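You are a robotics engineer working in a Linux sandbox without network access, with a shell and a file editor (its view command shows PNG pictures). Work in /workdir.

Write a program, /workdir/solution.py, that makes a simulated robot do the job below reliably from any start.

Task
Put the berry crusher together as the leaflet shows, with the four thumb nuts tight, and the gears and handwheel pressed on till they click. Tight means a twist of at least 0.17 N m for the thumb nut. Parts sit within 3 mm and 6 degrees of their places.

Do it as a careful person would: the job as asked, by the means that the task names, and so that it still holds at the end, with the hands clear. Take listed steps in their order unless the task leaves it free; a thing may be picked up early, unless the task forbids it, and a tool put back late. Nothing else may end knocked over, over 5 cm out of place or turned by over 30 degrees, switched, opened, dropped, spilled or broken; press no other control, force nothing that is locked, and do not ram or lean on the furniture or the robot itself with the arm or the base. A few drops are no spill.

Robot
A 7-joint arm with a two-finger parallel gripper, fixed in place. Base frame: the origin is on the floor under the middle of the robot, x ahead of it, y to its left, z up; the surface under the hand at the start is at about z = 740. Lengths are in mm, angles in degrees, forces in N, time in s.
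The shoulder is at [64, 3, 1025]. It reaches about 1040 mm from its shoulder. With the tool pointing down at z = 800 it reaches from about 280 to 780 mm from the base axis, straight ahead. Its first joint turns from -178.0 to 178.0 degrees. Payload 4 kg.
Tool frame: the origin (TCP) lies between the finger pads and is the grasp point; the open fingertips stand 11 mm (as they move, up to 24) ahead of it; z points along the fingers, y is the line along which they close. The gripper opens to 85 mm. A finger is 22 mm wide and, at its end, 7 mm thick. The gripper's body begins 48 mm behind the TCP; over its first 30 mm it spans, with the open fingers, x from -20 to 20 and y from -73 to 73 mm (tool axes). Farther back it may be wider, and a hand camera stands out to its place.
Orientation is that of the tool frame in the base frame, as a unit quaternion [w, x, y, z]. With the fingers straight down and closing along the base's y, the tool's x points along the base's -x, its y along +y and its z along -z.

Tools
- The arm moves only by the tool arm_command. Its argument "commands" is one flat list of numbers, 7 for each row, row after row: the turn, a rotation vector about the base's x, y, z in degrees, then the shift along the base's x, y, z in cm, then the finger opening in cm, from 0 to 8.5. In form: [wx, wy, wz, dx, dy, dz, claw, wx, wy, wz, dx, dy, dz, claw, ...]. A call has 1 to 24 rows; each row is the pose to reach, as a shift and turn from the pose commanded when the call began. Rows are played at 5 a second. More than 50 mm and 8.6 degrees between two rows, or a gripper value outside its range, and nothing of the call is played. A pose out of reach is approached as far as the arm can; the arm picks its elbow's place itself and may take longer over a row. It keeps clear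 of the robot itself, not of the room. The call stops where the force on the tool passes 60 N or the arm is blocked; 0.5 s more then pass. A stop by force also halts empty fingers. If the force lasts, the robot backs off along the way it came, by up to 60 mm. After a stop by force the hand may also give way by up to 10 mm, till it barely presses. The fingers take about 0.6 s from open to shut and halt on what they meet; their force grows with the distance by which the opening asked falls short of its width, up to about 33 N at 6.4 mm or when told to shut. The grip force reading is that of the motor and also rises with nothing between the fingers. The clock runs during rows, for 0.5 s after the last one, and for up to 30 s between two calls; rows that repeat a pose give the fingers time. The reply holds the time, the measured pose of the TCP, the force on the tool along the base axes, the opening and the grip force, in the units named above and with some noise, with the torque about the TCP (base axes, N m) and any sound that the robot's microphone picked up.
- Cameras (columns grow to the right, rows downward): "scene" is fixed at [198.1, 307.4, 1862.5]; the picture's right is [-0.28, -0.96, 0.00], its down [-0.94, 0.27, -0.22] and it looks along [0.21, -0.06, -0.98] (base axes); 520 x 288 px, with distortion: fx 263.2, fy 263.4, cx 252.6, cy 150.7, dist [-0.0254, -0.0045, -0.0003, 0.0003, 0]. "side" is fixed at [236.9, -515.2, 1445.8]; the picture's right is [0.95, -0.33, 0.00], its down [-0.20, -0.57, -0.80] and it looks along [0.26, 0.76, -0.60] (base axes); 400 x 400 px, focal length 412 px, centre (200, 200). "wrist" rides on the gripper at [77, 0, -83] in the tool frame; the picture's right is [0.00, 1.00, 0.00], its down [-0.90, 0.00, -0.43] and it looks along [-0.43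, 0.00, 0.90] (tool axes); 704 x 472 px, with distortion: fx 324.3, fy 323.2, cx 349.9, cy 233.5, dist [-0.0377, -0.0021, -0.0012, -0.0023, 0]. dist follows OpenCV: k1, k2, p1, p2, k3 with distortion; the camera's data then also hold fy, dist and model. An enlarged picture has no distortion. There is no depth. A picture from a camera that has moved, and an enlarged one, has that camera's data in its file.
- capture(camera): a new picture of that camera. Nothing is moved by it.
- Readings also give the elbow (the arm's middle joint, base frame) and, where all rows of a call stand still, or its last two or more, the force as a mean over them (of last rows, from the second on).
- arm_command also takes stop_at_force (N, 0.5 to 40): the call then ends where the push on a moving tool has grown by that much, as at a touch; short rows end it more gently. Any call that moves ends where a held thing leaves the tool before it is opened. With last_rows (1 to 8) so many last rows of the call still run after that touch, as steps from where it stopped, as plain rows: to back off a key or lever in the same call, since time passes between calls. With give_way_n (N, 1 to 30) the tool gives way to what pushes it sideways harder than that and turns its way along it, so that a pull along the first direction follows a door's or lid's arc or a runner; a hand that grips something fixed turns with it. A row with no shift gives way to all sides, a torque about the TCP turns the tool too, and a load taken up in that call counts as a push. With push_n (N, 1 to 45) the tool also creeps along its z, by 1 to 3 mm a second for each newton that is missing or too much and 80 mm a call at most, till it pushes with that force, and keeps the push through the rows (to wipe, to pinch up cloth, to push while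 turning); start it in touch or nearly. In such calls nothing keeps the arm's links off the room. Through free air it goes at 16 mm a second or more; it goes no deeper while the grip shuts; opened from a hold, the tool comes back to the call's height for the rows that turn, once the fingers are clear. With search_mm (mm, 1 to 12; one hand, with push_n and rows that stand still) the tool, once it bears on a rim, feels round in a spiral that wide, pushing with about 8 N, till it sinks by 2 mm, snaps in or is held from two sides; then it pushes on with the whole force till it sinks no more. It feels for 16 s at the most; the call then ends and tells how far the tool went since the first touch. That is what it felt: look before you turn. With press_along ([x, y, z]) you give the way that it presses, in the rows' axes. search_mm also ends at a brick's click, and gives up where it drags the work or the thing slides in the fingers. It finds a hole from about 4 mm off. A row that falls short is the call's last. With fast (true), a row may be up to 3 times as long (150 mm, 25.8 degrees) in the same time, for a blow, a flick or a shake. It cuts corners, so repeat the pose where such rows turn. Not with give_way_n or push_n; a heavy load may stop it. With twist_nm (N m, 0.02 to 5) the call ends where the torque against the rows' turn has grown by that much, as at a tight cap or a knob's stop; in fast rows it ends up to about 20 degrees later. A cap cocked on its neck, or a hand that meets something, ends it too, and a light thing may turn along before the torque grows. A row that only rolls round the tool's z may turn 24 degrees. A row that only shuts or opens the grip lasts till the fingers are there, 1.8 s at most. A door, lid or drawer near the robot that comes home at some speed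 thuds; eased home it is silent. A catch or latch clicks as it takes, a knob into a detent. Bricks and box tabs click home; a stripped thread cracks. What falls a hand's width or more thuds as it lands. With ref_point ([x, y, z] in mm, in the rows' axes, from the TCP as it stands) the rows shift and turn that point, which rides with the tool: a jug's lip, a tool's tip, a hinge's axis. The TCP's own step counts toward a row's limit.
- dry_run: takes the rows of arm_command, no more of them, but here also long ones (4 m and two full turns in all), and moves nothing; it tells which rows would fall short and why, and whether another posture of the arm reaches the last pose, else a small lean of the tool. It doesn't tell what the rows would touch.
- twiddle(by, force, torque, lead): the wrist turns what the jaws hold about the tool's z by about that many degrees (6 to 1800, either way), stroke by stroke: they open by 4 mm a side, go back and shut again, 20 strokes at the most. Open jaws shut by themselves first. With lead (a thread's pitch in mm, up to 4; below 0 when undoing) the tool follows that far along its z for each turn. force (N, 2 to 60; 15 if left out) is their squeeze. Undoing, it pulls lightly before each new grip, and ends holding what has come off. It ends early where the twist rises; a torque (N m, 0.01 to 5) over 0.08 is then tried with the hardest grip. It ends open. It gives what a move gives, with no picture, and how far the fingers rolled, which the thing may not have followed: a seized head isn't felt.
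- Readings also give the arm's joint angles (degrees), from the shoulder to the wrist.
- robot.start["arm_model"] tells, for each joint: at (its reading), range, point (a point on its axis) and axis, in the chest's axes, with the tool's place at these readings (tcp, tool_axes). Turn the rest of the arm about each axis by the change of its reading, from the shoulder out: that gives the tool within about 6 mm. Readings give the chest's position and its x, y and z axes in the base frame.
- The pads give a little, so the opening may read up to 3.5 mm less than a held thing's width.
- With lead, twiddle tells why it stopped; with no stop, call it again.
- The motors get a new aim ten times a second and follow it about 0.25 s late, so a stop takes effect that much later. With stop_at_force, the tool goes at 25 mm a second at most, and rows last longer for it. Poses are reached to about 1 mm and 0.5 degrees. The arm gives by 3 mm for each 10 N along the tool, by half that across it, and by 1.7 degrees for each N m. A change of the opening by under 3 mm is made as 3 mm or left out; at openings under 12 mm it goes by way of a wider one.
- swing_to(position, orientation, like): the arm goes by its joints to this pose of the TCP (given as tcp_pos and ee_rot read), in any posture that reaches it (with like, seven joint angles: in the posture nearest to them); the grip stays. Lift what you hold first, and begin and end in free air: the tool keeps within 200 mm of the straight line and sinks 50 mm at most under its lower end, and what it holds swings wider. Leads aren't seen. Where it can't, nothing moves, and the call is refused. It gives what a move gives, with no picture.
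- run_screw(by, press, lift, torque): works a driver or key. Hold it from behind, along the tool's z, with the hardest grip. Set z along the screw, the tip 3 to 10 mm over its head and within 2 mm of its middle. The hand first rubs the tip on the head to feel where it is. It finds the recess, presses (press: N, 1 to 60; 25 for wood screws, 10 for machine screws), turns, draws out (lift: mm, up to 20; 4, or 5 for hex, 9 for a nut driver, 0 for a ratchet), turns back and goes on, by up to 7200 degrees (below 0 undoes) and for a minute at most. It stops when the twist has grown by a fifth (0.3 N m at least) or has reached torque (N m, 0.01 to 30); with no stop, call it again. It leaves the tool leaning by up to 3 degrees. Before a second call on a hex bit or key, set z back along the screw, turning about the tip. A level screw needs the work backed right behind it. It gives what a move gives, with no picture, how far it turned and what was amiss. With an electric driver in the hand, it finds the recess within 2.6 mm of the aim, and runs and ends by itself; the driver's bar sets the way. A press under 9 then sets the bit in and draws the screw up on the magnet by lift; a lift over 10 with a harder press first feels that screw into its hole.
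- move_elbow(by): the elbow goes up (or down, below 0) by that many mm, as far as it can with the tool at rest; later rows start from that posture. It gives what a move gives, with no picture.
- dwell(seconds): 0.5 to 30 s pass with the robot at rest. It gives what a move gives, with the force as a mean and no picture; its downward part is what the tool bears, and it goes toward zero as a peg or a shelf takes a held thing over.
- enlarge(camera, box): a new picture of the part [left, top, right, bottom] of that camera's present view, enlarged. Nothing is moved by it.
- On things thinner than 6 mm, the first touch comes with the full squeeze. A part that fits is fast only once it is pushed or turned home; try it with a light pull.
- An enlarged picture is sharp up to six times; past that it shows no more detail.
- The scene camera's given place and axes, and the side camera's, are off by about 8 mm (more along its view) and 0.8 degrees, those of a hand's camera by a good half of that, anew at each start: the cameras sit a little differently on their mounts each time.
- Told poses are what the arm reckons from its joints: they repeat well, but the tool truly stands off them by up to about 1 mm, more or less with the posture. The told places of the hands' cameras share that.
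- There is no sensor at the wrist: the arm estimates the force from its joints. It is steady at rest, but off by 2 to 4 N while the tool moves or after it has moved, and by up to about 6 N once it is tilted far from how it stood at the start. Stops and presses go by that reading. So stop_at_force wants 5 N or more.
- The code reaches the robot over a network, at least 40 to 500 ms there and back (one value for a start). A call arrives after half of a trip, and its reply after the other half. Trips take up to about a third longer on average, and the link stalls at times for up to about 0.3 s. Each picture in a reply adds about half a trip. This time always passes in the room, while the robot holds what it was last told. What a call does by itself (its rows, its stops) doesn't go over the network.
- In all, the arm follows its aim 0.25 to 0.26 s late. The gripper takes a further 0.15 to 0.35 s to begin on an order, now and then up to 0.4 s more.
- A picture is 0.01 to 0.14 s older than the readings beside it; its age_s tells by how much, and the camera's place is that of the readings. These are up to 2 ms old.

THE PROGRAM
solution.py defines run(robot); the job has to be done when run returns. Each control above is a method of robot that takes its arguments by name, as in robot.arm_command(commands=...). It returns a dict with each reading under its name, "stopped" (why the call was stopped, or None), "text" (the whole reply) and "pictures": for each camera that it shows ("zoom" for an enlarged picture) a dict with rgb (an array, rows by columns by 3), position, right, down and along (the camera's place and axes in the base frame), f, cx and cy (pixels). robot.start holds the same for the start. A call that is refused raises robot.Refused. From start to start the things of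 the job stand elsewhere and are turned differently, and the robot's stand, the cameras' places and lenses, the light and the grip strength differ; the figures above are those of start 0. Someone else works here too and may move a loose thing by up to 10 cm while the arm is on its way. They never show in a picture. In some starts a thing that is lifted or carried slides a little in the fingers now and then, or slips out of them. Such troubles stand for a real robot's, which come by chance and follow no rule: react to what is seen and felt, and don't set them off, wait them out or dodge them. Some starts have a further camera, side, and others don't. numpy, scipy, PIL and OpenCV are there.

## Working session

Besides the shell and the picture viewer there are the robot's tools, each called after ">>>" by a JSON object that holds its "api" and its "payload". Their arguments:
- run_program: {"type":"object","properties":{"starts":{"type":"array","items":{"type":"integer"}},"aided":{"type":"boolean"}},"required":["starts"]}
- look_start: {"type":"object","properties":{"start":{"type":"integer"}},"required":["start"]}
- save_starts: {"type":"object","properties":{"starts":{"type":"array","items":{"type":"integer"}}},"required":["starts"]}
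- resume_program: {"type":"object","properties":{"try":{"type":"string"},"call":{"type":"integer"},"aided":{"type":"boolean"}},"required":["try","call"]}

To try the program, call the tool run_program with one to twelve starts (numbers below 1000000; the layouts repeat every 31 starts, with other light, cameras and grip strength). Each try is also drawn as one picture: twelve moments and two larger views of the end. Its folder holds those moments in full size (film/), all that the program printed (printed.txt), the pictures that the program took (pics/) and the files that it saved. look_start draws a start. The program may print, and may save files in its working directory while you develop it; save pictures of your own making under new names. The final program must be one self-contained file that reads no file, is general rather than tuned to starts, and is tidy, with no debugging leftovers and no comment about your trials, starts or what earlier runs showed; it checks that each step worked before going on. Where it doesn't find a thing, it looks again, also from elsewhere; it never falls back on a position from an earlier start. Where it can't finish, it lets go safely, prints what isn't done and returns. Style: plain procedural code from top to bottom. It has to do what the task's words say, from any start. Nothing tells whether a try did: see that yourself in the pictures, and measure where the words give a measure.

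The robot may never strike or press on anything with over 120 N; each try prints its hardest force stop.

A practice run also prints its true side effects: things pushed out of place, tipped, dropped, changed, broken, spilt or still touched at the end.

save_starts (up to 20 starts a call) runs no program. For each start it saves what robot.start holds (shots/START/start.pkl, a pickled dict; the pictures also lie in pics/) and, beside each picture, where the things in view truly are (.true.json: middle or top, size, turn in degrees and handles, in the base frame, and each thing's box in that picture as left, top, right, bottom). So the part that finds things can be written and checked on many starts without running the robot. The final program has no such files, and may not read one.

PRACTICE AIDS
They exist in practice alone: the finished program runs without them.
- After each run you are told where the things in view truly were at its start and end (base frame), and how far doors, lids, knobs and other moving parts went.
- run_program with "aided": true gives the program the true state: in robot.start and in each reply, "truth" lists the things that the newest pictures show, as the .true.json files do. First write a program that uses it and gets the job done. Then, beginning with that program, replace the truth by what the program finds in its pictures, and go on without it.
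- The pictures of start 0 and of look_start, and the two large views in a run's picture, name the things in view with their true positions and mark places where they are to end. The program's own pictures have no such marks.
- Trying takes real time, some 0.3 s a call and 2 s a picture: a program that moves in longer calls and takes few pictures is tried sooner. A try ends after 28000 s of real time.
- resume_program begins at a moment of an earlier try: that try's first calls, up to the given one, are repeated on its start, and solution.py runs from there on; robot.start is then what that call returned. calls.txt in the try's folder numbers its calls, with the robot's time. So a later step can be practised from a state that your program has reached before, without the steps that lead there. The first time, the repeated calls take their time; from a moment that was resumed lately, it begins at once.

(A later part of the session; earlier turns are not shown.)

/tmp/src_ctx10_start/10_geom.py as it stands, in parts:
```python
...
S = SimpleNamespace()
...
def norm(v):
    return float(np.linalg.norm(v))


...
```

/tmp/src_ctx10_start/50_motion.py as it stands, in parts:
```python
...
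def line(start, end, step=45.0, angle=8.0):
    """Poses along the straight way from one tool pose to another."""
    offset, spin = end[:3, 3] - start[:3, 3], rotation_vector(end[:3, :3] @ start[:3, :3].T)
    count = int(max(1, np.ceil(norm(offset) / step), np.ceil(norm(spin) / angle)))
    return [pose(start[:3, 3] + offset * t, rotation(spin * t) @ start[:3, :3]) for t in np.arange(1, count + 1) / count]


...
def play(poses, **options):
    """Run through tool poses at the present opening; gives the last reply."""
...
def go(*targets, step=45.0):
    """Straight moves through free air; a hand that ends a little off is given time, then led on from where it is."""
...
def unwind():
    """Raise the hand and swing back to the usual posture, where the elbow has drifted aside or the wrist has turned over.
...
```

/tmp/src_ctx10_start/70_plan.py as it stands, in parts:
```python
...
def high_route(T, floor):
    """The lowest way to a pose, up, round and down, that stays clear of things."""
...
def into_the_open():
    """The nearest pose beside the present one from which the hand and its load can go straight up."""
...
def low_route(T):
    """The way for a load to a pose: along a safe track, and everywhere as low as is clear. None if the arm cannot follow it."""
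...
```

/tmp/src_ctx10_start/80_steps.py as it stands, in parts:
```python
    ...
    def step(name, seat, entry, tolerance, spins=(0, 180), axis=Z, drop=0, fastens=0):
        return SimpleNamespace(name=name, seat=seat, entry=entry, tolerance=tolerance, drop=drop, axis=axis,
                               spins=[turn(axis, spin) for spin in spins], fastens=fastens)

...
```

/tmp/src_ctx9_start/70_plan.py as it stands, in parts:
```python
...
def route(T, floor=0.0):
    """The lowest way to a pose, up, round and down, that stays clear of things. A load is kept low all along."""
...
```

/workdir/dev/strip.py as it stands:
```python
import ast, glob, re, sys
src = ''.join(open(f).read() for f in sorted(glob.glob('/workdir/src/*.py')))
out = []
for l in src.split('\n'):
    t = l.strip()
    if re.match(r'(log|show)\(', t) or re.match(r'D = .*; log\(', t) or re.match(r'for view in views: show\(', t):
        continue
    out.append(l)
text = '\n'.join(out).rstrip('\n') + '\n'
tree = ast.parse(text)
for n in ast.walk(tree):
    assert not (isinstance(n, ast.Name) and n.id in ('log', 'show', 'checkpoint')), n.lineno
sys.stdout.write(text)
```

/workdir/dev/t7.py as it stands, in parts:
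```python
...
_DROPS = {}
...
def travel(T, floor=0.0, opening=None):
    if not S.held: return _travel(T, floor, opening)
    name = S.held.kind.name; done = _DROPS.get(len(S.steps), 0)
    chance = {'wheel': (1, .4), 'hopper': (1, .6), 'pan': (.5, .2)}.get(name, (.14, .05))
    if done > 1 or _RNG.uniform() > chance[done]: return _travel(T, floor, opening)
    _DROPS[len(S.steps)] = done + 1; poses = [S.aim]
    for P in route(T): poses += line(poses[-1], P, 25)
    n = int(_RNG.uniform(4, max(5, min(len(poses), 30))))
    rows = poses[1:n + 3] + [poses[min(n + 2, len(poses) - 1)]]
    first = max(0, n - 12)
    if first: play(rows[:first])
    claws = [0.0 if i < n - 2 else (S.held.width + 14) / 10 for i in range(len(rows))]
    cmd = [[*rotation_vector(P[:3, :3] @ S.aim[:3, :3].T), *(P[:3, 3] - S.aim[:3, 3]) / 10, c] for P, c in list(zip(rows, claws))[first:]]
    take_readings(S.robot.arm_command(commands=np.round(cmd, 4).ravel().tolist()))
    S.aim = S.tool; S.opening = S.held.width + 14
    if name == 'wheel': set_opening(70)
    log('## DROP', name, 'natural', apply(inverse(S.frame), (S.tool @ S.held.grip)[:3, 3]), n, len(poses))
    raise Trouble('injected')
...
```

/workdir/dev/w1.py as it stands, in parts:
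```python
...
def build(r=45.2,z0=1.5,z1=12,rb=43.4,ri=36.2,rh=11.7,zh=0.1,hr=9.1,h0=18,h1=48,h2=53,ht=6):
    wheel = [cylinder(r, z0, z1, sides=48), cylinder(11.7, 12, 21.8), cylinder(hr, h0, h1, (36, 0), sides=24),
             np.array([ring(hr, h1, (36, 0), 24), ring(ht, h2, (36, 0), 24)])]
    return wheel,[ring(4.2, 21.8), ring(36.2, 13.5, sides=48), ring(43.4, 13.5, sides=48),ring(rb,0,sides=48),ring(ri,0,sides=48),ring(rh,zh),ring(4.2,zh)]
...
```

```bash
cd /workdir && diff /tmp/src_ctx9_start/80_steps.py src/80_steps.py; diff /tmp/src_ctx9_start/75_handle.py src/75_handle.py; sed -n '/^def route/,$p' /tmp/src_ctx9_start/70_plan.py; cat src/40_parts.py
```

```text
65c65
<     return 40 * Z
---
>     return 8 * Z
6,7c6,7
< def refit(thing, views, span):
<     """Fit a thing at rest to new views, within span mm of where it was; false if the last view misses it there."""
---
> def refit(thing, views, span, enough=PRESENT):
>     """Fit a thing at rest to new views, within span mm of where it was; gives the share of its edges that the last one meets."""
10c10
<         return True
---
>         return 1.0
17c17
<     if met > PRESENT and len(views) > 1:
---
>     if met > enough and len(views) > 1:
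21c21
<     if met > PRESENT:
---
>     if met > enough:
23c23
<     return met > PRESENT
---
>     return met
34,35c34,35
< def other_grips(view, model, cover, touched):
<     """Fits of the held part as it lay before, slid down, or pushed round by a touch; each with the lead that it needs."""
---
> def other_grips(view, model, cover, spins):
>     """Fits of the held part as it lay before, slid down, or pushed round by about these spins; each with the lead that it needs."""
43c43
<     for spin in (0, -12, 12, -25, 25) if touched else ():
---
>     for spin in spins:
61c61,62
<         rivals = [(rival_met - lead, rival_met, rival) for rival, rival_met, lead in other_grips(view, known, cover, touched or met < 0.5)
---
>         spins = (0, -12, 12, -25, 25) * bool(touched or met < 0.5) + (-38, 38, -51, 51) * bool(met < 0.3)
>         rivals = [(rival_met - lead, rival_met, rival) for rival, rival_met, lead in other_grips(view, known, cover, spins)
100c101,102
<         if not refit(thing, views, span):
---
>         sure, least = (0.5, 0.22) if thing.stray else (PRESENT, PRESENT)
>         if refit(thing, views, span, sure) < least:
142,144c144,147
<     travel(raised(place, 25) @ inverse(S.held.grip))
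<     watch_grip(look())
<     go(raised(place, 10) @ inverse(S.held.grip))
---
>     travel(raised(place, 20) @ inverse(S.held.grip))
>     with suppress(Trouble):
>         watch_grip(look())
>         go(raised(place, 10) @ inverse(S.held.grip))
148c151
<     if 0.3 < place[2, 2] < 0.99 or not refit(thing, [look()], 6):
---
>     if 0.3 < place[2, 2] < 0.99 or refit(thing, [look()], 6) < PRESENT:
def route(T, floor=0.0):
    """The lowest way to a pose, up, round and down, that stays clear of things. A load is kept low all along."""
    best, most = None, -np.inf
    for level in np.arange(max(S.bench + floor, min(S.aim[2, 3], T[2, 3])), S.bench + floor + 440, 40):
        start = lifted(S.aim, level)
        poses = [start] + arc(start, lifted(T, level))
        room = min(map(headroom, poses))
        if room > most:
            best, most = poses, room
        if room > 18:
            break
    if most < 0:
        raise Trouble('there is no clear way for the hand')
    if S.held:
        sinks = [next(down for down in range(0, 600, 12) if headroom(raised(P, -down - 12)) < 20 or strain(raised(P, -down - 12)) == np.inf)
                 for P in best]
        best = [raised(P, -down) for P, down in zip(best, ndimage.minimum_filter1d(sinks, 3))]
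    return best + [T]


def travel(T, floor=0.0, opening=None):
    """Go to a pose by a clear way; the fingers take a new opening once the hand has risen."""
    unwind()
    poses = route(T, floor)
    if opening is not None and opening != S.opening:
        go(poses[0])
        S.opening = opening
    go(*poses, step=25 if S.held else 45)


# ---------------------------------------------------------------- the crusher and the hand
# The frame's axes: x along the rollers toward the gears, y to the back, z up from the bench.

WALL_X, ROLLER_Y, ROLLER_Z, STUD_Y, STUD_TOP, WALL_TOP = 68.0, 21.5, 89.5, 58.0, 132.0, 97.0

# Where a part that has toppled can be held: the line along which the fingers close, their opening, a point between them.
PINCHES = {'bearing': [(X, 20.8, (0, 0, 13)), (Y, 36, (0, 0, 13)), (Z, 26, (0, 0, 13))],
           'bar': [(X, 19.6, (0, y, 10)) for y in (0, -40, 40)] + [(Z, 22, (0, y, 11)) for y in (-40, 40)],
           'guard': [(Y, 5.8, (0, 0, 20))] + [(Z, 40, (x, 0, 20)) for x in (0, -25, 25, -45, 45)],
           'nut': [(X, 25.1, (0, 0, 12))], 'red gear': [(X, 36, (0, 0, 6))], 'blue gear': [(X, 53.3, (0, 0, 6))]}
# The sides on which it may come to lie.
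SIDES = {'bearing': (-Z, Y, X, Z), 'bar': (-Z, X, Z), 'guard': (-Z, Y, X), 'wheel': (-Z, X, 0.88 * Z - 0.475 * X),
         'pan': (-Z, X), 'hopper': (-Z, X + 0.056 * Z),
         'nut': (-Z, Y, Z, 0.75 * Y - 0.66 * Z), 'red gear': (-Z, Y, Z, 0.8 * Y + 0.6 * Z), 'blue gear': (-Z, Y, Z)}
BOXES = ('pan', 'hopper')


def frame_model():
    post = prism([(-5.9, 70), (5.9, 70), (5.9, 94), (4, WALL_TOP), (-4, WALL_TOP), (-5.9, 94)], 0, 62.1, 73.9)
    cheek = prism([(37.1, 70), (71.8, 70), (71.8, WALL_TOP), (39, WALL_TOP), (37.1, 94)], 0, 62.1, 73.9)
    stud = [cylinder(2.9, WALL_TOP, STUD_TOP - 1.5, (WALL_X, STUD_Y), sides=20),
            np.array([ring(2.9, STUD_TOP - 1.5, (WALL_X, STUD_Y)), ring(1.8, STUD_TOP - 0.3, (WALL_X, STUD_Y))])]
    channel = [box(56.2, 62.1, 41.2, 43.4, 53.7, 96), box(56.2, 62.1, 52.2, 54.3, 53.7, 96)]
    return make_model([box(-99.8, 99.8, -84.8, 84.8, 0, 5)] + mirrored([box(-40, 40, 72, 75.2, 5, 10.8)], 1)
                      + mirrored([box(62.1, 73.9, -71.8, 71.8, 5, 70), post], 0)
                      + mirrored([cheek] + stud + channel, 0, 1))


def rectangle(a, b, z):
    return np.array([(-a, -b, z), (a, -b, z), (a, b, z), (-a, b, z)], float)


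def rounded_rectangle(a, b, radius, z):
    return np.array([np.sign(corner) * (a - radius, b - radius, 0) + radius * direction(90 * k + t) + z * Z
                     for k, corner in enumerate(((1, 1, 0), (-1, 1, 0), (-1, -1, 0), (1, -1, 0)))
                     for t in np.linspace(0, 90, 6)])


def gear_model(teeth, tip):
    root = tip - 2.55
    tooth = prism([(root - 0.3, -1.75), (tip, -0.9), (tip, 0.9), (root - 0.3, 1.75)], 2, 0, 12)
    return make_model([cylinder(root, 0, 12, sides=2 * teeth), cylinder(12, 12, 20.4)]
                      + [apply(turn(Z, 360 * k / teeth), tooth) for k in range(teeth)], [ring(5.25, z) for z in (0, 20.4)], step=2.5)


def roller_model(long):
    steps = [(19.1, -56, 56), (6, -80, -56), (6, 56, 81), (5, 81, 101.7)] + [(4, 101.7, 121.7)] * long
    return make_model([cylinder(radius, low, high, axis=0, sides=24) for radius, low, high in steps])


def make_kinds():
    """The kinds of things on the bench, the most distinctive first."""
    bearing = ([box(-10.4, 10.4, -14.9, 14.9, 0, 13.5)] + mirrored([box(6.7, 10.4, 14.9, 18, 0, 26)], 0, 1)
               + mirrored([prism([(6.4, 13.5), (14.9, 13.5), (14.9, 26), (8.5, 26), (6.4, 23)], 0, -10.4, 10.4)], 1))
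    bar = [box(-9.8, 9.8, -72, 72, 0, 16)] + mirrored([prism([(17.7, 16), (72, 16), (72, 22), (21, 22)], 0, -9.8, 9.8)], 1)
    hopper = [box(-73, 73, -66, 66, 66, 88), np.array([rectangle(55.5, 36.4, 26), rectangle(73, 66, 66)]),
              box(-55.5, 55.5, -36.4, 36.4, 0, 26), box(-77.8, 77.8, -17, 17, 0, 3)]
    pan = np.array([rounded_rectangle(52.8, 69.9, 11.5, z) for z in (3, 39.5)])
    pan_walls = [box(-52.8, 52.8, -69.9, 69.9, 0, 1.2)] + mirrored([box(51, 52.8, -68, 68, 0, 39.5)], 0) \
        + mirrored([box(-51, 51, 68, 69.9, 0, 39.5)], 1)
    wheel = [np.array([ring(43.3, 0, sides=48), ring(45.2, 2, sides=48)]), cylinder(45.2, 2, 12, sides=48), cylinder(11.7, 12, 21.8),
             cylinder(9.1, 18, 48, (36, 0), sides=24), np.array([ring(9.1, 48, (36, 0), 24), ring(6, 53, (36, 0), 24)])]
    nut = [cylinder(12.55, 5.5, 18.8), cylinder(8.4, 0, 5.5)]
    wheel_rings = [ring(4.2, 21.8), ring(4.2, 0), ring(11.6, 0)] + [ring(r, z, sides=48) for r, z in ((36.2, 0), (36.2, 13.5), (43.4, 13.5))]
    leaflet = prism([(0, 0), (168, 258), (168, 0)], 0, -210, 210)
    # name: model, number, height at rest, turn that repeats its shape, level of its plainest outline, colour
    table = {
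        'frame': (frame_model(), 0, 0, 180, 5, 'green'),
        'leaflet': (make_model([], [leaflet[[0, 1, 1, 0], [0, 0, 1, 1]]], 8, [leaflet]), 1, 0, 360, 0, 'paper'),
        'red roller': (roller_model(True), 1, 19.3, 360, 0, 'red'),
        'blue roller': (roller_model(False), 1, 19.3, 360, 0, 'blue'),
        'wheel': (make_model(wheel, wheel_rings), 1, 0, 360, 12, 'black'),
        'hopper': (make_model(hopper, [rectangle(71, 64, 88)]), 1, 0, 180, 88, None),
        'pan': (make_model([pan], [rounded_rectangle(51.3, 68.4, 10, 39.5)], walls=pan_walls), 1, 0, 180, 39.5, None),
        'guard': (make_model([box(-61, 61, -2.9, 2.9, 0, 40)], step=2), 2, 4, 180, 40, 'paper'),
        'bar': (make_model(bar, [ring(4, z, (0, y)) for y in (-STUD_Y, STUD_Y) for z in (0, 22)], step=2), 2, 0, 180, 22, None),
        'blue gear': (gear_model(27, 26.85), 1, 0, 360 / 27, 12, 'blue'),
        'red gear': (gear_model(18, 18.25), 1, 0, 360 / 18, 12, 'red'),
        'bearing': (make_model(bearing, step=1.5), 4, 0, 180, 26, 'bronze'),
        'nut': (make_model(nut, [ring(3.3, z) for z in (0, 18.8)], step=1.5), 4, 0, 0, 18.8, 'black'),
        'rack': (make_model([box(-35, 35, -40, 40, 0, 17.5)], step=2), 0, 0, 180, 17.5, None),
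    }
    fields = ('model', 'number', 'rest', 'period', 'level', 'colour')
    return {name: SimpleNamespace(name=name, pinches=PINCHES.get(name, ()), sides=SIDES.get(name, (-Z,)),
                                  plainness=0.85 if 'roller' in name or name == 'wheel' else 1, **dict(zip(fields, row)))
            for name, row in table.items()}


def rest_pose(kind, side):
    """The pose of a thing that lies on one of its sides, with its middle over the origin."""
    axis = np.cross(side, -Z)
    M = turn(unit(axis) if norm(axis) > 1e-6 else X, angle_between(side, -Z))
    corners = apply(M, kind.model.corners)
    return pose(-(corners.min(0) + corners.max(0) * (1, 1, 0)) / (2, 2, 1)) @ M


def middle_of(kind, T):
    return apply(T, (kind.model.low + kind.model.high) / 2)


def is_round(kind):
    return kind.period < 90


def lying_side(kind, T):
    """The side on which a thing in this pose lies, as a direction in its own axes."""
    down = -T[2, :3]
    if not kind.pinches:
        return down if len(kind.sides) > 1 and down[2] > -0.9 else -Z
    if is_round(kind) and abs(down[2]) < 0.7:
        return unit(down * (1, 1, 0))
    return np.sign(down) * np.eye(3)[abs(down).argmax()]


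def pinches_across(kind, side):
    """The level lines along which the fingers can close on a thing that lies on this side."""
    if is_round(kind):
        axes = [direction(a) for a in range(0, 180, 20)] if side[2] else [np.cross(side, Z)]
        return [(axis, width, point) for _, width, point in kind.pinches for axis in axes]
    return [pinch for pinch in kind.pinches if pinch[0] @ side == 0]


def turns_left(kind, side):
    """How many quarter turns in the fingers stand a thing upright from this side."""
    if abs(side[2]) > 0.5:
        return 0 if side[2] < 0 else 2
    return 1 if any(abs(axis[2]) < 0.5 for axis, _, _ in pinches_across(kind, side)) else 2


def fingertip(opening):
    """How far the fingertips stand ahead of the TCP."""
    return 23.8 - 0.009 * (opening / 2 - 4) ** 2


def finger_solids(opening):
    y, z = opening / 2, fingertip(opening)
    reach = 66 + 0.1 * opening
    return mirrored([box(-11, 11, y, y + 6.7, z - 38, z), box(-8, 8, y + 6.7, y + 13.5, z - 38, z - 6.5),
                     prism([(y + 2, z - 37), (y + 18, z - 37), (y + 31, z - 45), (reach, -80), (8, -80)], 0, -19, 19)], 1)


def hand_solids(opening):
    reach = 64 + 0.1 * opening
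    return finger_solids(opening) + [
        box(-14, 14, -reach, reach, -96, -70), box(-20, 20, -42, 42, -104, -49),
        cylinder(40, -190, -100, sides=12), cylinder(48, -355, -190, sides=12), box(-57, -32, -18, 18, -122, -83),
        prism([(64, -95), (89, -83), (101, -106), (76, -118), (35, -126), (35, -112)], 1, -22, 22),
        box(30, 79, -45, 45, -168, -137)]
```

```bash
cd /workdir && python3 - <<'E'
p='src/80_steps.py'; s=open(p).read()
s=s.replace("    return 8 * Z\n","    return (22 if step.name == 'guard' else 8) * Z\n")
open(p,'w').write(s)
p='dev/t7.py'; s=open(p).read()
s=s.replace("""    _DROPS[len(S.steps)] = done + 1; poses = [S.aim]
    for P in route(T): poses += line(poses[-1], P, 25)
    n = int(_RNG.uniform(4, max(5, min(len(poses), 30))))
    rows = poses[1:n + 3] + [poses[min(n + 2, len(poses) - 1)]]
    first = max(0, n - 12)
    if first: play(rows[:first])
""","""    _DROPS[len(S.steps)] = done + 1; start = into_the_open()
    if norm(start - S.aim) > 1: go(start, step=10)
    unwind(); poses = [S.aim]
    for P in (low_route(T) or high_route(T, floor)) + [T]: poses += line(poses[-1], P, 25)
    n = int(_RNG.uniform(3, max(4, min(len(poses), 22))))
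    rows = poses[1:n + 3] + [poses[min(n + 2, len(poses) - 1)]]
    first = max(0, len(rows) - 23)
    if first: play(rows[:first])
""")
open(p,'w').write(s)
E
dev/build.sh dev/t3.py
```

```text
(no output)
```

>>> {"api": "run_program", "payload": {"starts": [97,98,99,100,101,102,103,104]}}

```text
start 97: the program ran to its end; ended at 1787 s after 595 calls; force stops 0; side effects: none; picture: runs/025_start97/film.png
truly, at the start (base frame, mm): juice pan middle [494.0, 509.0, 760.0], turned 164.0 degrees; bronze bearing middle [71.0, 430.0, 753.0], turned -122.0 degrees; bronze bearing middle [351.0, 425.0, 753.0], turned -166.0 degrees; bronze bearing middle [350.0, 125.0, 753.0], turned -109.0 degrees; bronze bearing middle [105.0, 390.0, 753.0], turned -39.0 degrees; splash guard middle [281.0, 349.0, 764.0], turned -61.0 degrees; clamp bar middle [411.0, 132.0, 751.0], turned 46.0 degrees; splash guard middle [321.0, 371.0, 764.0], turned -61.0 degrees; clamp bar middle [449.0, 188.0, 751.0], turned 65.0 degrees; red roller middle [625.0, -26.0, 759.0], turned 30.0 degrees; blue roller middle [664.0, 63.0, 759.0], turned 50.0 degrees; hopper middle [300.0, 634.0, 784.0], turned -98.0 degrees; thumb nut middle [549.0, 138.0, 750.0], turned -173.0 degrees; thumb nut middle [513.0, -58.0, 750.0], turned 115.0 degrees; thumb nut middle [338.0, 244.0, 750.0], turned -26.0 degrees; thumb nut middle [625.0, -162.0, 750.0], turned 141.0 degrees
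truly, at the end (base frame, mm): juice pan middle [523.0, 283.0, 765.0], turned -45.0 degrees; bronze bearing middle [490.0, 347.0, 823.0], turned 135.0 degrees; bronze bearing middle [556.0, 220.0, 823.0], turned -45.0 degrees; bronze bearing middle [586.0, 250.0, 823.0], turned 134.0 degrees; bronze bearing middle [460.0, 316.0, 823.0], turned -45.0 degrees; splash guard middle [556.0, 316.0, 816.0], turned 135.0 degrees; clamp bar middle [476.0, 332.0, 848.0], turned -44.0 degrees; splash guard middle [490.0, 249.0, 816.0], turned 135.0 degrees; clamp bar middle [571.0, 235.0, 848.0], turned 135.0 degrees; red roller middle [523.0, 254.0, 829.0], turned 45.0 degrees; blue roller middle [545.0, 291.0, 829.0], turned -135.0 degrees; hopper middle [524.0, 283.0, 897.0], turned 135.0 degrees; thumb nut middle [530.0, 194.0, 868.0], turned 154.0 degrees; thumb nut middle [612.0, 276.0, 868.0], turned 127.0 degrees; thumb nut middle [434.0, 290.0, 868.0], turned -65.0 degrees; thumb nut middle [516.0, 372.0, 868.0], turned 149.0 degrees
The berry crusher is put together.

start 98: the program ran to its end; ended at 1831 s after 661 calls; force stops 0; side effects: none; picture: runs/025_start98/film.png
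truly, at the start (base frame, mm): juice pan middle [322.0, 496.0, 760.0], turned -55.0 degrees; bronze bearing middle [441.0, 182.0, 753.0], turned -159.0 degrees; bronze bearing middle [225.0, 365.0, 753.0], turned 29.0 degrees; bronze bearing middle [248.0, 302.0, 753.0], turned 8.0 degrees; bronze bearing middle [449.0, 576.0, 753.0], turned -137.0 degrees; splash guard middle [155.0, 431.0, 764.0], turned -37.0 degrees; clamp bar middle [299.0, 197.0, 751.0], turned 52.0 degrees; splash guard middle [183.0, 468.0, 764.0], turned -37.0 degrees; clamp bar middle [366.0, 281.0, 751.0], turned 43.0 degrees; red roller middle [580.0, 64.0, 759.0], turned 48.0 degrees; blue roller middle [603.0, 137.0, 759.0], turned 47.0 degrees; hopper middle [194.0, 667.0, 784.0], turned 12.0 degrees; thumb nut middle [608.0, 313.0, 750.0], turned 3.0 degrees; thumb nut middle [501.0, 58.0, 750.0], turned 94.0 degrees; thumb nut middle [554.0, 268.0, 750.0], turned -60.0 degrees; thumb nut middle [450.0, 36.0, 750.0], turned -15.0 degrees
truly, at the end (base frame, mm): juice pan middle [453.0, 353.0, 765.0], turned 135.0 degrees; bronze bearing middle [516.0, 321.0, 823.0], turned 135.0 degrees; bronze bearing middle [389.0, 387.0, 823.0], turned -45.0 degrees; bronze bearing middle [419.0, 417.0, 823.0], turned -45.0 degrees; bronze bearing middle [486.0, 291.0, 823.0], turned 135.0 degrees; splash guard middle [419.0, 320.0, 816.0], turned 135.0 degrees; clamp bar middle [405.0, 402.0, 848.0], turned -45.0 degrees; splash guard middle [486.0, 387.0, 816.0], turned 135.0 degrees; clamp bar middle [500.0, 306.0, 848.0], turned -46.0 degrees; red roller middle [452.0, 325.0, 829.0], turned 45.0 degrees; blue roller middle [475.0, 362.0, 829.0], turned -135.0 degrees; hopper middle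 [452.0, 355.0, 897.0], turned -45.0 degrees; thumb nut middle [445.0, 443.0, 868.0], turned 1.0 degrees; thumb nut middle [542.0, 347.0, 868.0], turned 111.0 degrees; thumb nut middle [460.0, 265.0, 868.0], turned -46.0 degrees; thumb nut middle [363.0, 361.0, 868.0], turned -6.0 degrees
The berry crusher is put together.

start 99: the program ran to its end; ended at 2088 s after 793 calls; force stops 0; side effects: none; picture: runs/025_start99/film.png
truly, at the start (base frame, mm): juice pan middle [746.0, 258.0, 760.0], turned -11.0 degrees; bronze bearing middle [689.0, 404.0, 753.0], turned 11.0 degrees; bronze bearing middle [439.0, 191.0, 753.0], turned 119.0 degrees; bronze bearing middle [600.0, 447.0, 753.0], turned -138.0 degrees; bronze bearing middle [596.0, 370.0, 753.0], turned -72.0 degrees; splash guard middle [366.0, 561.0, 764.0], turned -63.0 degrees; clamp bar middle [436.0, 425.0, 751.0], turned -77.0 degrees; splash guard middle [407.0, 582.0, 764.0], turned -63.0 degrees; clamp bar middle [363.0, 33.0, 751.0], turned 164.0 degrees; red roller middle [445.0, -64.0, 759.0], turned -4.0 degrees; blue roller middle [526.0, -32.0, 759.0], turned 0.0 degrees; hopper middle [694.0, 654.0, 784.0], turned -56.0 degrees; thumb nut middle [628.0, -205.0, 750.0], turned -117.0 degrees; thumb nut middle [369.0, 284.0, 750.0], turned 151.0 degrees; thumb nut middle [479.0, 107.0, 750.0], turned -31.0 degrees; thumb nut middle [423.0, 288.0, 750.0], turned -24.0 degrees
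truly, at the end (base frame, mm): juice pan middle [570.0, 229.0, 765.0], turned 90.0 degrees; bronze bearing middle [592.0, 162.0, 823.0], turned -90.0 degrees; bronze bearing middle [592.0, 298.0, 823.0], turned 90.0 degrees; bronze bearing middle [548.0, 298.0, 823.0], turned 90.0 degrees; bronze bearing middle [549.0, 161.0, 823.0], turned 90.0 degrees; splash guard middle [523.0, 230.0, 816.0], turned 90.0 degrees; clamp bar middle [570.0, 297.0, 848.0], turned 90.0 degrees; splash guard middle [617.0, 230.0, 816.0], turned 90.0 degrees; clamp bar middle [570.0, 162.0, 848.0], turned -90.0 degrees; red roller middle [549.0, 209.0, 829.0], turned -180.0 degrees; blue roller middle [592.0, 219.0, 829.0], turned 180.0 degrees; hopper middle [569.0, 229.0, 897.0], turned -90.0 degrees; thumb nut middle [628.0, 298.0, 868.0], turned -132.0 degrees; thumb nut middle [512.0, 298.0, 868.0], turned 117.0 degrees; thumb nut middle [512.0, 162.0, 868.0], turned -153.0 degrees; thumb nut middle [628.0, 162.0, 868.0], turned 136.0 degrees
The berry crusher is put together.

start 100: the program ran to its end; ended at 1770 s after 628 calls; force stops 0; side effects: none; picture: runs/025_start100/film.png
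truly, at the start (base frame, mm): juice pan middle [763.0, 333.0, 760.0], turned 76.0 degrees; bronze bearing middle [503.0, 307.0, 753.0], turned -43.0 degrees; bronze bearing middle [399.0, 512.0, 753.0], turned -25.0 degrees; bronze bearing middle [476.0, 48.0, 753.0], turned 62.0 degrees; bronze bearing middle [397.0, 422.0, 753.0], turned -174.0 degrees; splash guard middle [471.0, 455.0, 764.0], turned -117.0 degrees; clamp bar middle [434.0, 173.0, 751.0], turned 0.0 degrees; splash guard middle [512.0, 435.0, 764.0], turned -117.0 degrees; clamp bar middle [504.0, 195.0, 751.0], turned -15.0 degrees; red roller middle [500.0, -88.0, 759.0], turned -2.0 degrees; blue roller middle [570.0, -78.0, 759.0], turned 5.0 degrees; hopper middle [684.0, 507.0, 784.0], turned -173.0 degrees; thumb nut middle [368.0, 246.0, 750.0], turned 146.0 degrees; thumb nut middle [422.0, -82.0, 750.0], turned 65.0 degrees; thumb nut middle [399.0, 312.0, 750.0], turned 10.0 degrees; thumb nut middle [419.0, 10.0, 750.0], turned -127.0 degrees
truly, at the end (base frame, mm): juice pan middle [620.0, 179.0, 765.0], turned -90.0 degrees; bronze bearing middle [599.0, 112.0, 823.0], turned -90.0 degrees; bronze bearing middle [599.0, 248.0, 823.0], turned -90.0 degrees; bronze bearing middle [642.0, 248.0, 823.0], turned 90.0 degrees; bronze bearing middle [642.0, 112.0, 823.0], turned 90.0 degrees; splash guard middle [667.0, 180.0, 816.0], turned 90.0 degrees; clamp bar middle [621.0, 248.0, 848.0], turned -89.0 degrees; splash guard middle [573.0, 180.0, 816.0], turned -90.0 degrees; clamp bar middle [621.0, 112.0, 848.0], turned -90.0 degrees; red roller middle [599.0, 159.0, 829.0], turned 0.0 degrees; blue roller middle [642.0, 170.0, 829.0], turned -180.0 degrees; hopper middle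 [620.0, 181.0, 897.0], turned 90.0 degrees; thumb nut middle [562.0, 112.0, 868.0], turned 115.0 degrees; thumb nut middle [678.0, 248.0, 868.0], turned 35.0 degrees; thumb nut middle [678.0, 112.0, 868.0], turned -21.0 degrees; thumb nut middle [562.0, 248.0, 868.0], turned -161.0 degrees
The berry crusher is put together.

start 101: the program ran to its end; ended at 1819 s after 590 calls; force stops 0; side effects: none; picture: runs/025_start101/film.png
truly, at the start (base frame, mm): juice pan middle [632.0, 509.0, 760.0], turned -51.0 degrees; bronze bearing middle [272.0, 209.0, 753.0], turned 102.0 degrees; bronze bearing middle [196.0, 321.0, 753.0], turned 11.0 degrees; bronze bearing middle [298.0, 393.0, 753.0], turned -151.0 degrees; bronze bearing middle [434.0, 99.0, 753.0], turned 46.0 degrees; splash guard middle [155.0, 436.0, 764.0], turned -24.0 degrees; clamp bar middle [345.0, 214.0, 751.0], turned 49.0 degrees; splash guard middle [174.0, 478.0, 764.0], turned -24.0 degrees; clamp bar middle [389.0, 257.0, 751.0], turned 41.0 degrees; red roller middle [538.0, 97.0, 759.0], turned 37.0 degrees; blue roller middle [613.0, 131.0, 759.0], turned 47.0 degrees; hopper middle [260.0, 600.0, 784.0], turned -100.0 degrees; thumb nut middle [491.0, 29.0, 750.0], turned -56.0 degrees; thumb nut middle [637.0, -133.0, 750.0], turned 57.0 degrees; thumb nut middle [688.0, 134.0, 750.0], turned 123.0 degrees; thumb nut middle [534.0, -10.0, 750.0], turned -30.0 degrees
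truly, at the end (base frame, mm): juice pan middle [488.0, 317.0, 765.0], turned 135.0 degrees; bronze bearing middle [521.0, 255.0, 823.0], turned 135.0 degrees; bronze bearing middle [551.0, 285.0, 823.0], turned -45.0 degrees; bronze bearing middle [424.0, 351.0, 823.0], turned 135.0 degrees; bronze bearing middle [455.0, 382.0, 823.0], turned -45.0 degrees; splash guard middle [454.0, 285.0, 816.0], turned 135.0 degrees; clamp bar middle [440.0, 367.0, 848.0], turned -45.0 degrees; splash guard middle [521.0, 351.0, 816.0], turned 135.0 degrees; clamp bar middle [536.0, 271.0, 848.0], turned -45.0 degrees; red roller middle [486.0, 289.0, 829.0], turned 45.0 degrees; blue roller middle [510.0, 326.0, 829.0], turned -135.0 degrees; hopper middle [489.0, 318.0, 897.0], turned 135.0 degrees; thumb nut middle [495.0, 229.0, 868.0], turned -46.0 degrees; thumb nut middle [481.0, 407.0, 868.0], turned 63.0 degrees; thumb nut middle [399.0, 325.0, 868.0], turned 137.0 degrees; thumb nut middle [577.0, 311.0, 868.0], turned -16.0 degrees
The berry crusher is put together.

start 102: the program ran to its end; ended at 2054 s after 718 calls; force stops 0; side effects: none; picture: runs/025_start102/film.png
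truly, at the start (base frame, mm): juice pan middle [617.0, 529.0, 760.0], turned -52.0 degrees; bronze bearing middle [278.0, 434.0, 753.0], turned -144.0 degrees; bronze bearing middle [344.0, 156.0, 753.0], turned 126.0 degrees; bronze bearing middle [351.0, 387.0, 753.0], turned 24.0 degrees; bronze bearing middle [379.0, 235.0, 753.0], turned 86.0 degrees; splash guard middle [156.0, 515.0, 764.0], turned -80.0 degrees; clamp bar middle [252.0, 312.0, 751.0], turned -113.0 degrees; splash guard middle [201.0, 523.0, 764.0], turned -80.0 degrees; clamp bar middle [443.0, 22.0, 751.0], turned 50.0 degrees; red roller middle [576.0, 64.0, 759.0], turned 53.0 degrees; blue roller middle [605.0, 143.0, 759.0], turned 51.0 degrees; hopper middle [271.0, 683.0, 784.0], turned -126.0 degrees; thumb nut middle [440.0, 167.0, 750.0], turned -53.0 degrees; thumb nut middle [607.0, -118.0, 750.0], turned -125.0 degrees; thumb nut middle [597.0, -37.0, 750.0], turned 135.0 degrees; thumb nut middle [539.0, 0.0, 750.0], turned 86.0 degrees
truly, at the end (base frame, mm): juice pan middle [489.0, 318.0, 765.0], turned 135.0 degrees; bronze bearing middle [424.0, 351.0, 823.0], turned 135.0 degrees; bronze bearing middle [520.0, 256.0, 823.0], turned 135.0 degrees; bronze bearing middle [551.0, 285.0, 823.0], turned -45.0 degrees; bronze bearing middle [454.0, 382.0, 823.0], turned -45.0 degrees; splash guard middle [454.0, 285.0, 816.0], turned 135.0 degrees; clamp bar middle [536.0, 270.0, 848.0], turned 135.0 degrees; splash guard middle [521.0, 352.0, 816.0], turned -45.0 degrees; clamp bar middle [439.0, 367.0, 848.0], turned -45.0 degrees; red roller middle [487.0, 289.0, 829.0], turned 45.0 degrees; blue roller middle [510.0, 327.0, 829.0], turned -135.0 degrees; hopper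 middle [488.0, 319.0, 897.0], turned 135.0 degrees; thumb nut middle [577.0, 311.0, 868.0], turned -39.0 degrees; thumb nut middle [481.0, 407.0, 868.0], turned -108.0 degrees; thumb nut middle [399.0, 325.0, 868.0], turned 140.0 degrees; thumb nut middle [495.0, 229.0, 868.0], turned 97.0 degrees
The berry crusher is put together.

start 103: the program ran to its end; ended at 1884 s after 747 calls; force stops 0; side effects: none; picture: runs/025_start103/film.png
truly, at the start (base frame, mm): juice pan middle [332.0, 604.0, 760.0], turned -99.0 degrees; bronze bearing middle [423.0, 210.0, 753.0], turned -148.0 degrees; bronze bearing middle [44.0, 452.0, 753.0], turned -125.0 degrees; bronze bearing middle [190.0, 379.0, 753.0], turned -41.0 degrees; bronze bearing middle [97.0, 406.0, 753.0], turned -81.0 degrees; splash guard middle [80.0, 629.0, 764.0], turned -51.0 degrees; clamp bar middle [267.0, 287.0, 751.0], turned -140.0 degrees; splash guard middle [115.0, 658.0, 764.0], turned -51.0 degrees; clamp bar middle [340.0, 291.0, 751.0], turned -126.0 degrees; red roller middle [532.0, 75.0, 759.0], turned 36.0 degrees; blue roller middle [565.0, 168.0, 759.0], turned 54.0 degrees; hopper middle [196.0, 769.0, 784.0], turned -117.0 degrees; thumb nut middle [268.0, 215.0, 750.0], turned -79.0 degrees; thumb nut middle [597.0, 359.0, 750.0], turned -146.0 degrees; thumb nut middle [343.0, 186.0, 750.0], turned 177.0 degrees; thumb nut middle [474.0, 33.0, 750.0], turned -108.0 degrees
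truly, at the end (base frame, mm): juice pan middle [417.0, 389.0, 765.0], turned 135.0 degrees; bronze bearing middle [481.0, 356.0, 823.0], turned 135.0 degrees; bronze bearing middle [450.0, 326.0, 823.0], turned 135.0 degrees; bronze bearing middle [384.0, 453.0, 823.0], turned -45.0 degrees; bronze bearing middle [353.0, 422.0, 823.0], turned 135.0 degrees; splash guard middle [450.0, 423.0, 816.0], turned 135.0 degrees; clamp bar middle [465.0, 341.0, 848.0], turned 136.0 degrees; splash guard middle [384.0, 356.0, 816.0], turned -45.0 degrees; clamp bar middle [369.0, 438.0, 848.0], turned -45.0 degrees; red roller middle [416.0, 360.0, 829.0], turned 45.0 degrees; blue roller middle [439.0, 397.0, 829.0], turned -135.0 degrees; hopper middle [419.0, 389.0, 897.0], turned 135.0 degrees; thumb nut middle [424.0, 300.0, 868.0], turned 154.0 degrees; thumb nut middle [410.0, 478.0, 868.0], turned -134.0 degrees; thumb nut middle [506.0, 382.0, 868.0], turned -112.0 degrees; thumb nut middle [328.0, 396.0, 868.0], turned -90.0 degrees
The berry crusher is put together.

start 104: the program ran to its end; ended at 1828 s after 667 calls; force stops 0; side effects: none; picture: runs/025_start104/film.png
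truly, at the start (base frame, mm): juice pan middle [444.0, 594.0, 760.0], turned -36.0 degrees; bronze bearing middle [361.0, 230.0, 753.0], turned 115.0 degrees; bronze bearing middle [209.0, 526.0, 753.0], turned -89.0 degrees; bronze bearing middle [240.0, 449.0, 753.0], turned -27.0 degrees; bronze bearing middle [510.0, 515.0, 753.0], turned -161.0 degrees; splash guard middle [84.0, 459.0, 764.0], turned -40.0 degrees; clamp bar middle [208.0, 292.0, 751.0], turned 43.0 degrees; splash guard middle [114.0, 494.0, 764.0], turned -40.0 degrees; clamp bar middle [288.0, 342.0, 751.0], turned -133.0 degrees; red roller middle [490.0, 84.0, 759.0], turned 50.0 degrees; blue roller middle [591.0, 97.0, 759.0], turned 43.0 degrees; hopper middle [261.0, 743.0, 784.0], turned 165.0 degrees; thumb nut middle [603.0, 254.0, 750.0], turned 126.0 degrees; thumb nut middle [639.0, 343.0, 750.0], turned 159.0 degrees; thumb nut middle [347.0, 143.0, 750.0], turned -117.0 degrees; thumb nut middle [486.0, 3.0, 750.0], turned -91.0 degrees
truly, at the end (base frame, mm): juice pan middle [453.0, 353.0, 765.0], turned 135.0 degrees; bronze bearing middle [486.0, 290.0, 823.0], turned 135.0 degrees; bronze bearing middle [389.0, 386.0, 823.0], turned 135.0 degrees; bronze bearing middle [419.0, 417.0, 823.0], turned -45.0 degrees; bronze bearing middle [516.0, 320.0, 823.0], turned 135.0 degrees; splash guard middle [420.0, 320.0, 816.0], turned 135.0 degrees; clamp bar middle [501.0, 305.0, 848.0], turned 135.0 degrees; splash guard middle [485.0, 387.0, 816.0], turned 135.0 degrees; clamp bar middle [405.0, 402.0, 848.0], turned 135.0 degrees; red roller middle [452.0, 325.0, 829.0], turned 45.0 degrees; blue roller middle [475.0, 362.0, 829.0], turned -135.0 degrees; hopper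 middle [453.0, 354.0, 897.0], turned 135.0 degrees; thumb nut middle [445.0, 443.0, 868.0], turned 148.0 degrees; thumb nut middle [363.0, 361.0, 868.0], turned 176.0 degrees; thumb nut middle [460.0, 264.0, 868.0], turned 140.0 degrees; thumb nut middle [542.0, 346.0, 868.0], turned -75.0 degrees
The berry crusher is put together.
```

```bash
cd /workdir; cat dev/story3.py; python3 dev/story3.py 025_start97 025_start98 025_start99 025_start100 025_start101 025_start102 025_start103 025_start104 | cut -c1-220
```

```text
import sys,re
# story3.py run... : events from each drop to the step's end
for run in sys.argv[1:]:
    print('=====',run); v=0; on=False; seen={}
    for l in open(f'/workdir/runs/{run}/log.txt'):
        l=l.strip()
        if l.startswith('view'): v=int(l.split()[1]); continue
        if l.startswith('== checkpoint'): on=False; seen={}
        if l.startswith(('## DROP','TROUBLE','ASIDE','SHOVE')): on=True
        if not on or 'injected' in l: continue
        if not re.search(r'^##|TROUBLE|^END|ASIDE|^PLAN|CAUGHT|FOUND|SHOVE|resync True',l): continue
        l=re.sub(r'; the commanded pose[^)]*','',l); l=re.sub(r'(\d{2,})\.\d+',r'\1',l); l=re.sub(r'-?0\.0\b','0',l); l=re.sub(r'\.0\b','',l); l=re.sub(r' +',' ',l).replace(', ',',').replace('array','')
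        l=l.replace('TROUBLE the ','T! ').replace('hand did not get through','blocked').replace(' natural','')
        if l.startswith(('PLAN','ASIDE')): l=' '.join(l.split()[:-1]).replace(' [0,0,-1]','')
        if l.startswith('T!'): l=l[:l.rfind('[')]
        key=re.sub(r'[-+e\d.,\[\]() ]+','',l); seen[key]=seen.get(key,0)+1
        if seen[key]<=3: print(f' v{v}',l[:110],end='\n' if l.startswith(('## OK','## FAIL')) else ' |')
    print()
===== 025_start97
 v41 T! blocked (stopped in row 20: the held thing left the tool) 0 [-169,29,54]  | v44 FOUND bearing [-207,42,13] [0,0,1] 0.9 ev 226 | v44 PLAN bearing 0 36 0 | v46 T! bearing is not where it was 36 [-207,41,59]  | v49 
===== 025_start98
 v30 T! bearing is not where it was 36 [-108,-182,59]  | v33 FOUND bearing [-24,-167,13] [0,0,1] 0.84 ev 166 | v33 PLAN bearing 0 36 0 | v87 T! blocked (out of reach) 25 [-203,-53,234]  | v87 PLAN guard 0 25 0 | v114 ASI
===== 025_start99
 v50 T! blocked (stopped in row 8: the held thing left the tool) 0 [-108,132,106]  | v53 FOUND bearing [-24,170,10] [-1,0,0] 0.79 ev 106 | v53 ASIDE bearing 45 42 0 [0,-1,0] | v59 ASIDE bearing 0 36 0 [0,-1,0] | v65 ASID
===== 025_start100

===== 025_start101

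===== 025_start102
 v90 T! blocked (stopped in row 8: the held thing left the tool) 0 [-247,5.03,68]  | v93 FOUND guard [-264,-17,2.9] [0,-1,0] 0.73 ev 37 | v93 ASIDE guard -35 56 1 [1,0,0] | v99 PLAN guard -40 25 5.6 | v194 T! blocked (st
===== 025_start103
 v93 T! fingers met something on their way to the guard 25 [-403,-21,65]  | v96 FOUND guard [-403,-21,23] [0,0,1] 0.93 ev 71 | v96 FOUND hopper [-467,82,44] [0,0,1] 0.88 ev 92 | v96 PLAN guard -16 14 2.24 | v230 T! hoppe
===== 025_start104
```

View /workdir/runs/025_start99/film.png

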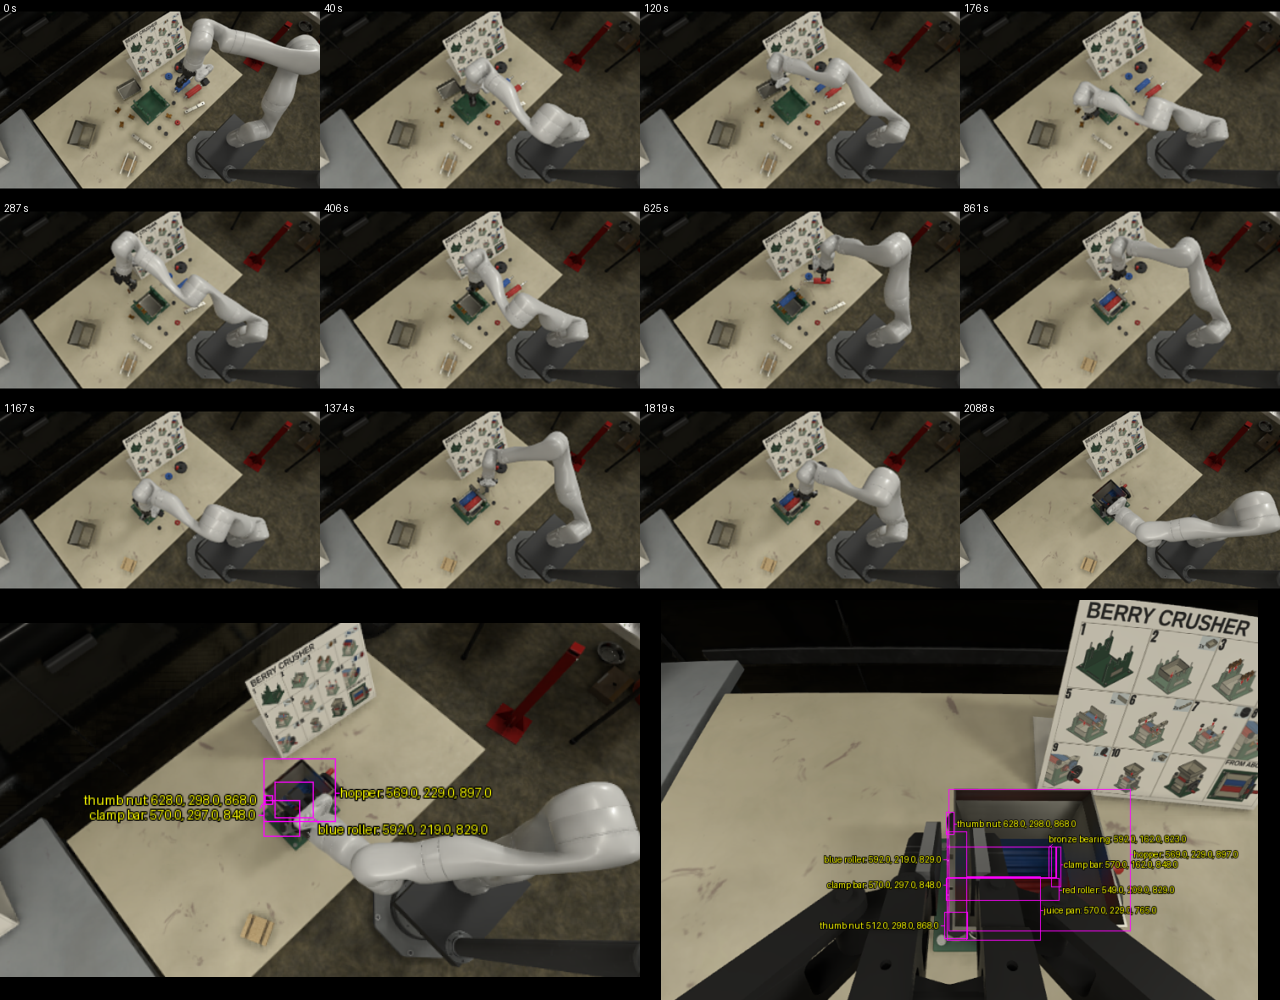

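```bash
cd /workdir && python3 dev/story3.py 025_start97 025_start98 025_start99 025_start102 025_start103 | fold -w 250; grep -h "^END" runs/025*/log.txt
```

```text
===== 025_start97
 v41 T! blocked (stopped in row 20: the held thing left the tool) 0 [-169,29,54]  | v44 FOUND bearing [-207,42,13] [0,0,1] 0.9 ev 226 | v44 PLAN bearing 0 36 0 | v46 T! bearing is not where it was 36 [-207,41,59]  | v49 FOUND bearing [-270,18,13] [0,
0,1] 0.89 ev 209 | v49 PLAN bearing 0 36 0 |
===== 025_start98
 v30 T! bearing is not where it was 36 [-108,-182,59]  | v33 FOUND bearing [-24,-167,13] [0,0,1] 0.84 ev 166 | v33 PLAN bearing 0 36 0 | v87 T! blocked (out of reach) 25 [-203,-53,234]  | v87 PLAN guard 0 25 0 | v114 ASIDE bar 0 35 2.08 | v120 PLAN b
ar 0 35 0 | v156 ASIDE nut 8 41 0.32 | v162 PLAN nut 0 41 0 |
===== 025_start99
 v50 T! blocked (stopped in row 8: the held thing left the tool) 0 [-108,132,106]  | v53 FOUND bearing [-24,170,10] [-1,0,0] 0.79 ev 106 | v53 ASIDE bearing 45 42 0 [0,-1,0] | v59 ASIDE bearing 0 36 0 [0,-1,0] | v65 ASIDE bearing 35 36 1 | v71 PLAN b
earing 0 36 0 | v79 CAUGHT [0.14,0.96,26] 0.48 up 0.55 | v84 ASIDE bearing 0 52 0 | v90 PLAN bearing 0 36 0 | v112 T! blocked (stopped in row 14: the held thing left the tool) 0 [211,-44,167]  | v115 FOUND red roller [256,-3.72,19] [0,0,1] 0.72 ev 66
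 | v115 PLAN red roller 0 55 0 | v182 T! blocked (stopped in row 8: the held thing left the tool) 0 [159,44,112]  | v185 FOUND nut [171,23,9.4] [0,0,1] 0.95 ev 140 | v185 PLAN nut 0 41 0 | v221 T! red gear is not on its seat 29 [181,-21,89]  | v224 F
OUND red gear [90,-21,89] [-1,-0.01,-0.01] 0.8 ev 86 |
===== 025_start102
 v90 T! blocked (stopped in row 8: the held thing left the tool) 0 [-247,5.03,68]  | v93 FOUND guard [-264,-17,2.9] [0,-1,0] 0.73 ev 37 | v93 ASIDE guard -35 56 1 [1,0,0] | v99 PLAN guard -40 25 5.6 | v194 T! blocked (stopped in row 10: the held thin
g left the tool) 0 [383,-4.78,62]  | v197 FOUND wheel [389,1.3,26] [0,0,1] 0.86 ev 388 | v197 PLAN wheel 30 39 1.2 |
===== 025_start103
 v93 T! fingers met something on their way to the guard 25 [-403,-21,65]  | v96 FOUND guard [-403,-21,23] [0,0,1] 0.93 ev 71 | v96 FOUND hopper [-467,82,44] [0,0,1] 0.88 ev 92 | v96 PLAN guard -16 14 2.24 | v230 T! hopper does not go in 2.9 [-5.47,-6
3,249]  | v232 PLAN hopper 0 23 0 | v240 CAUGHT [-0.05,0.25,5.26] 0.69 up -0.15 |
END None rss 316
END None rss 315
END None rss 316
END None rss 315
END None rss 314
END None rss 315
END None rss 315
END None rss 315
```

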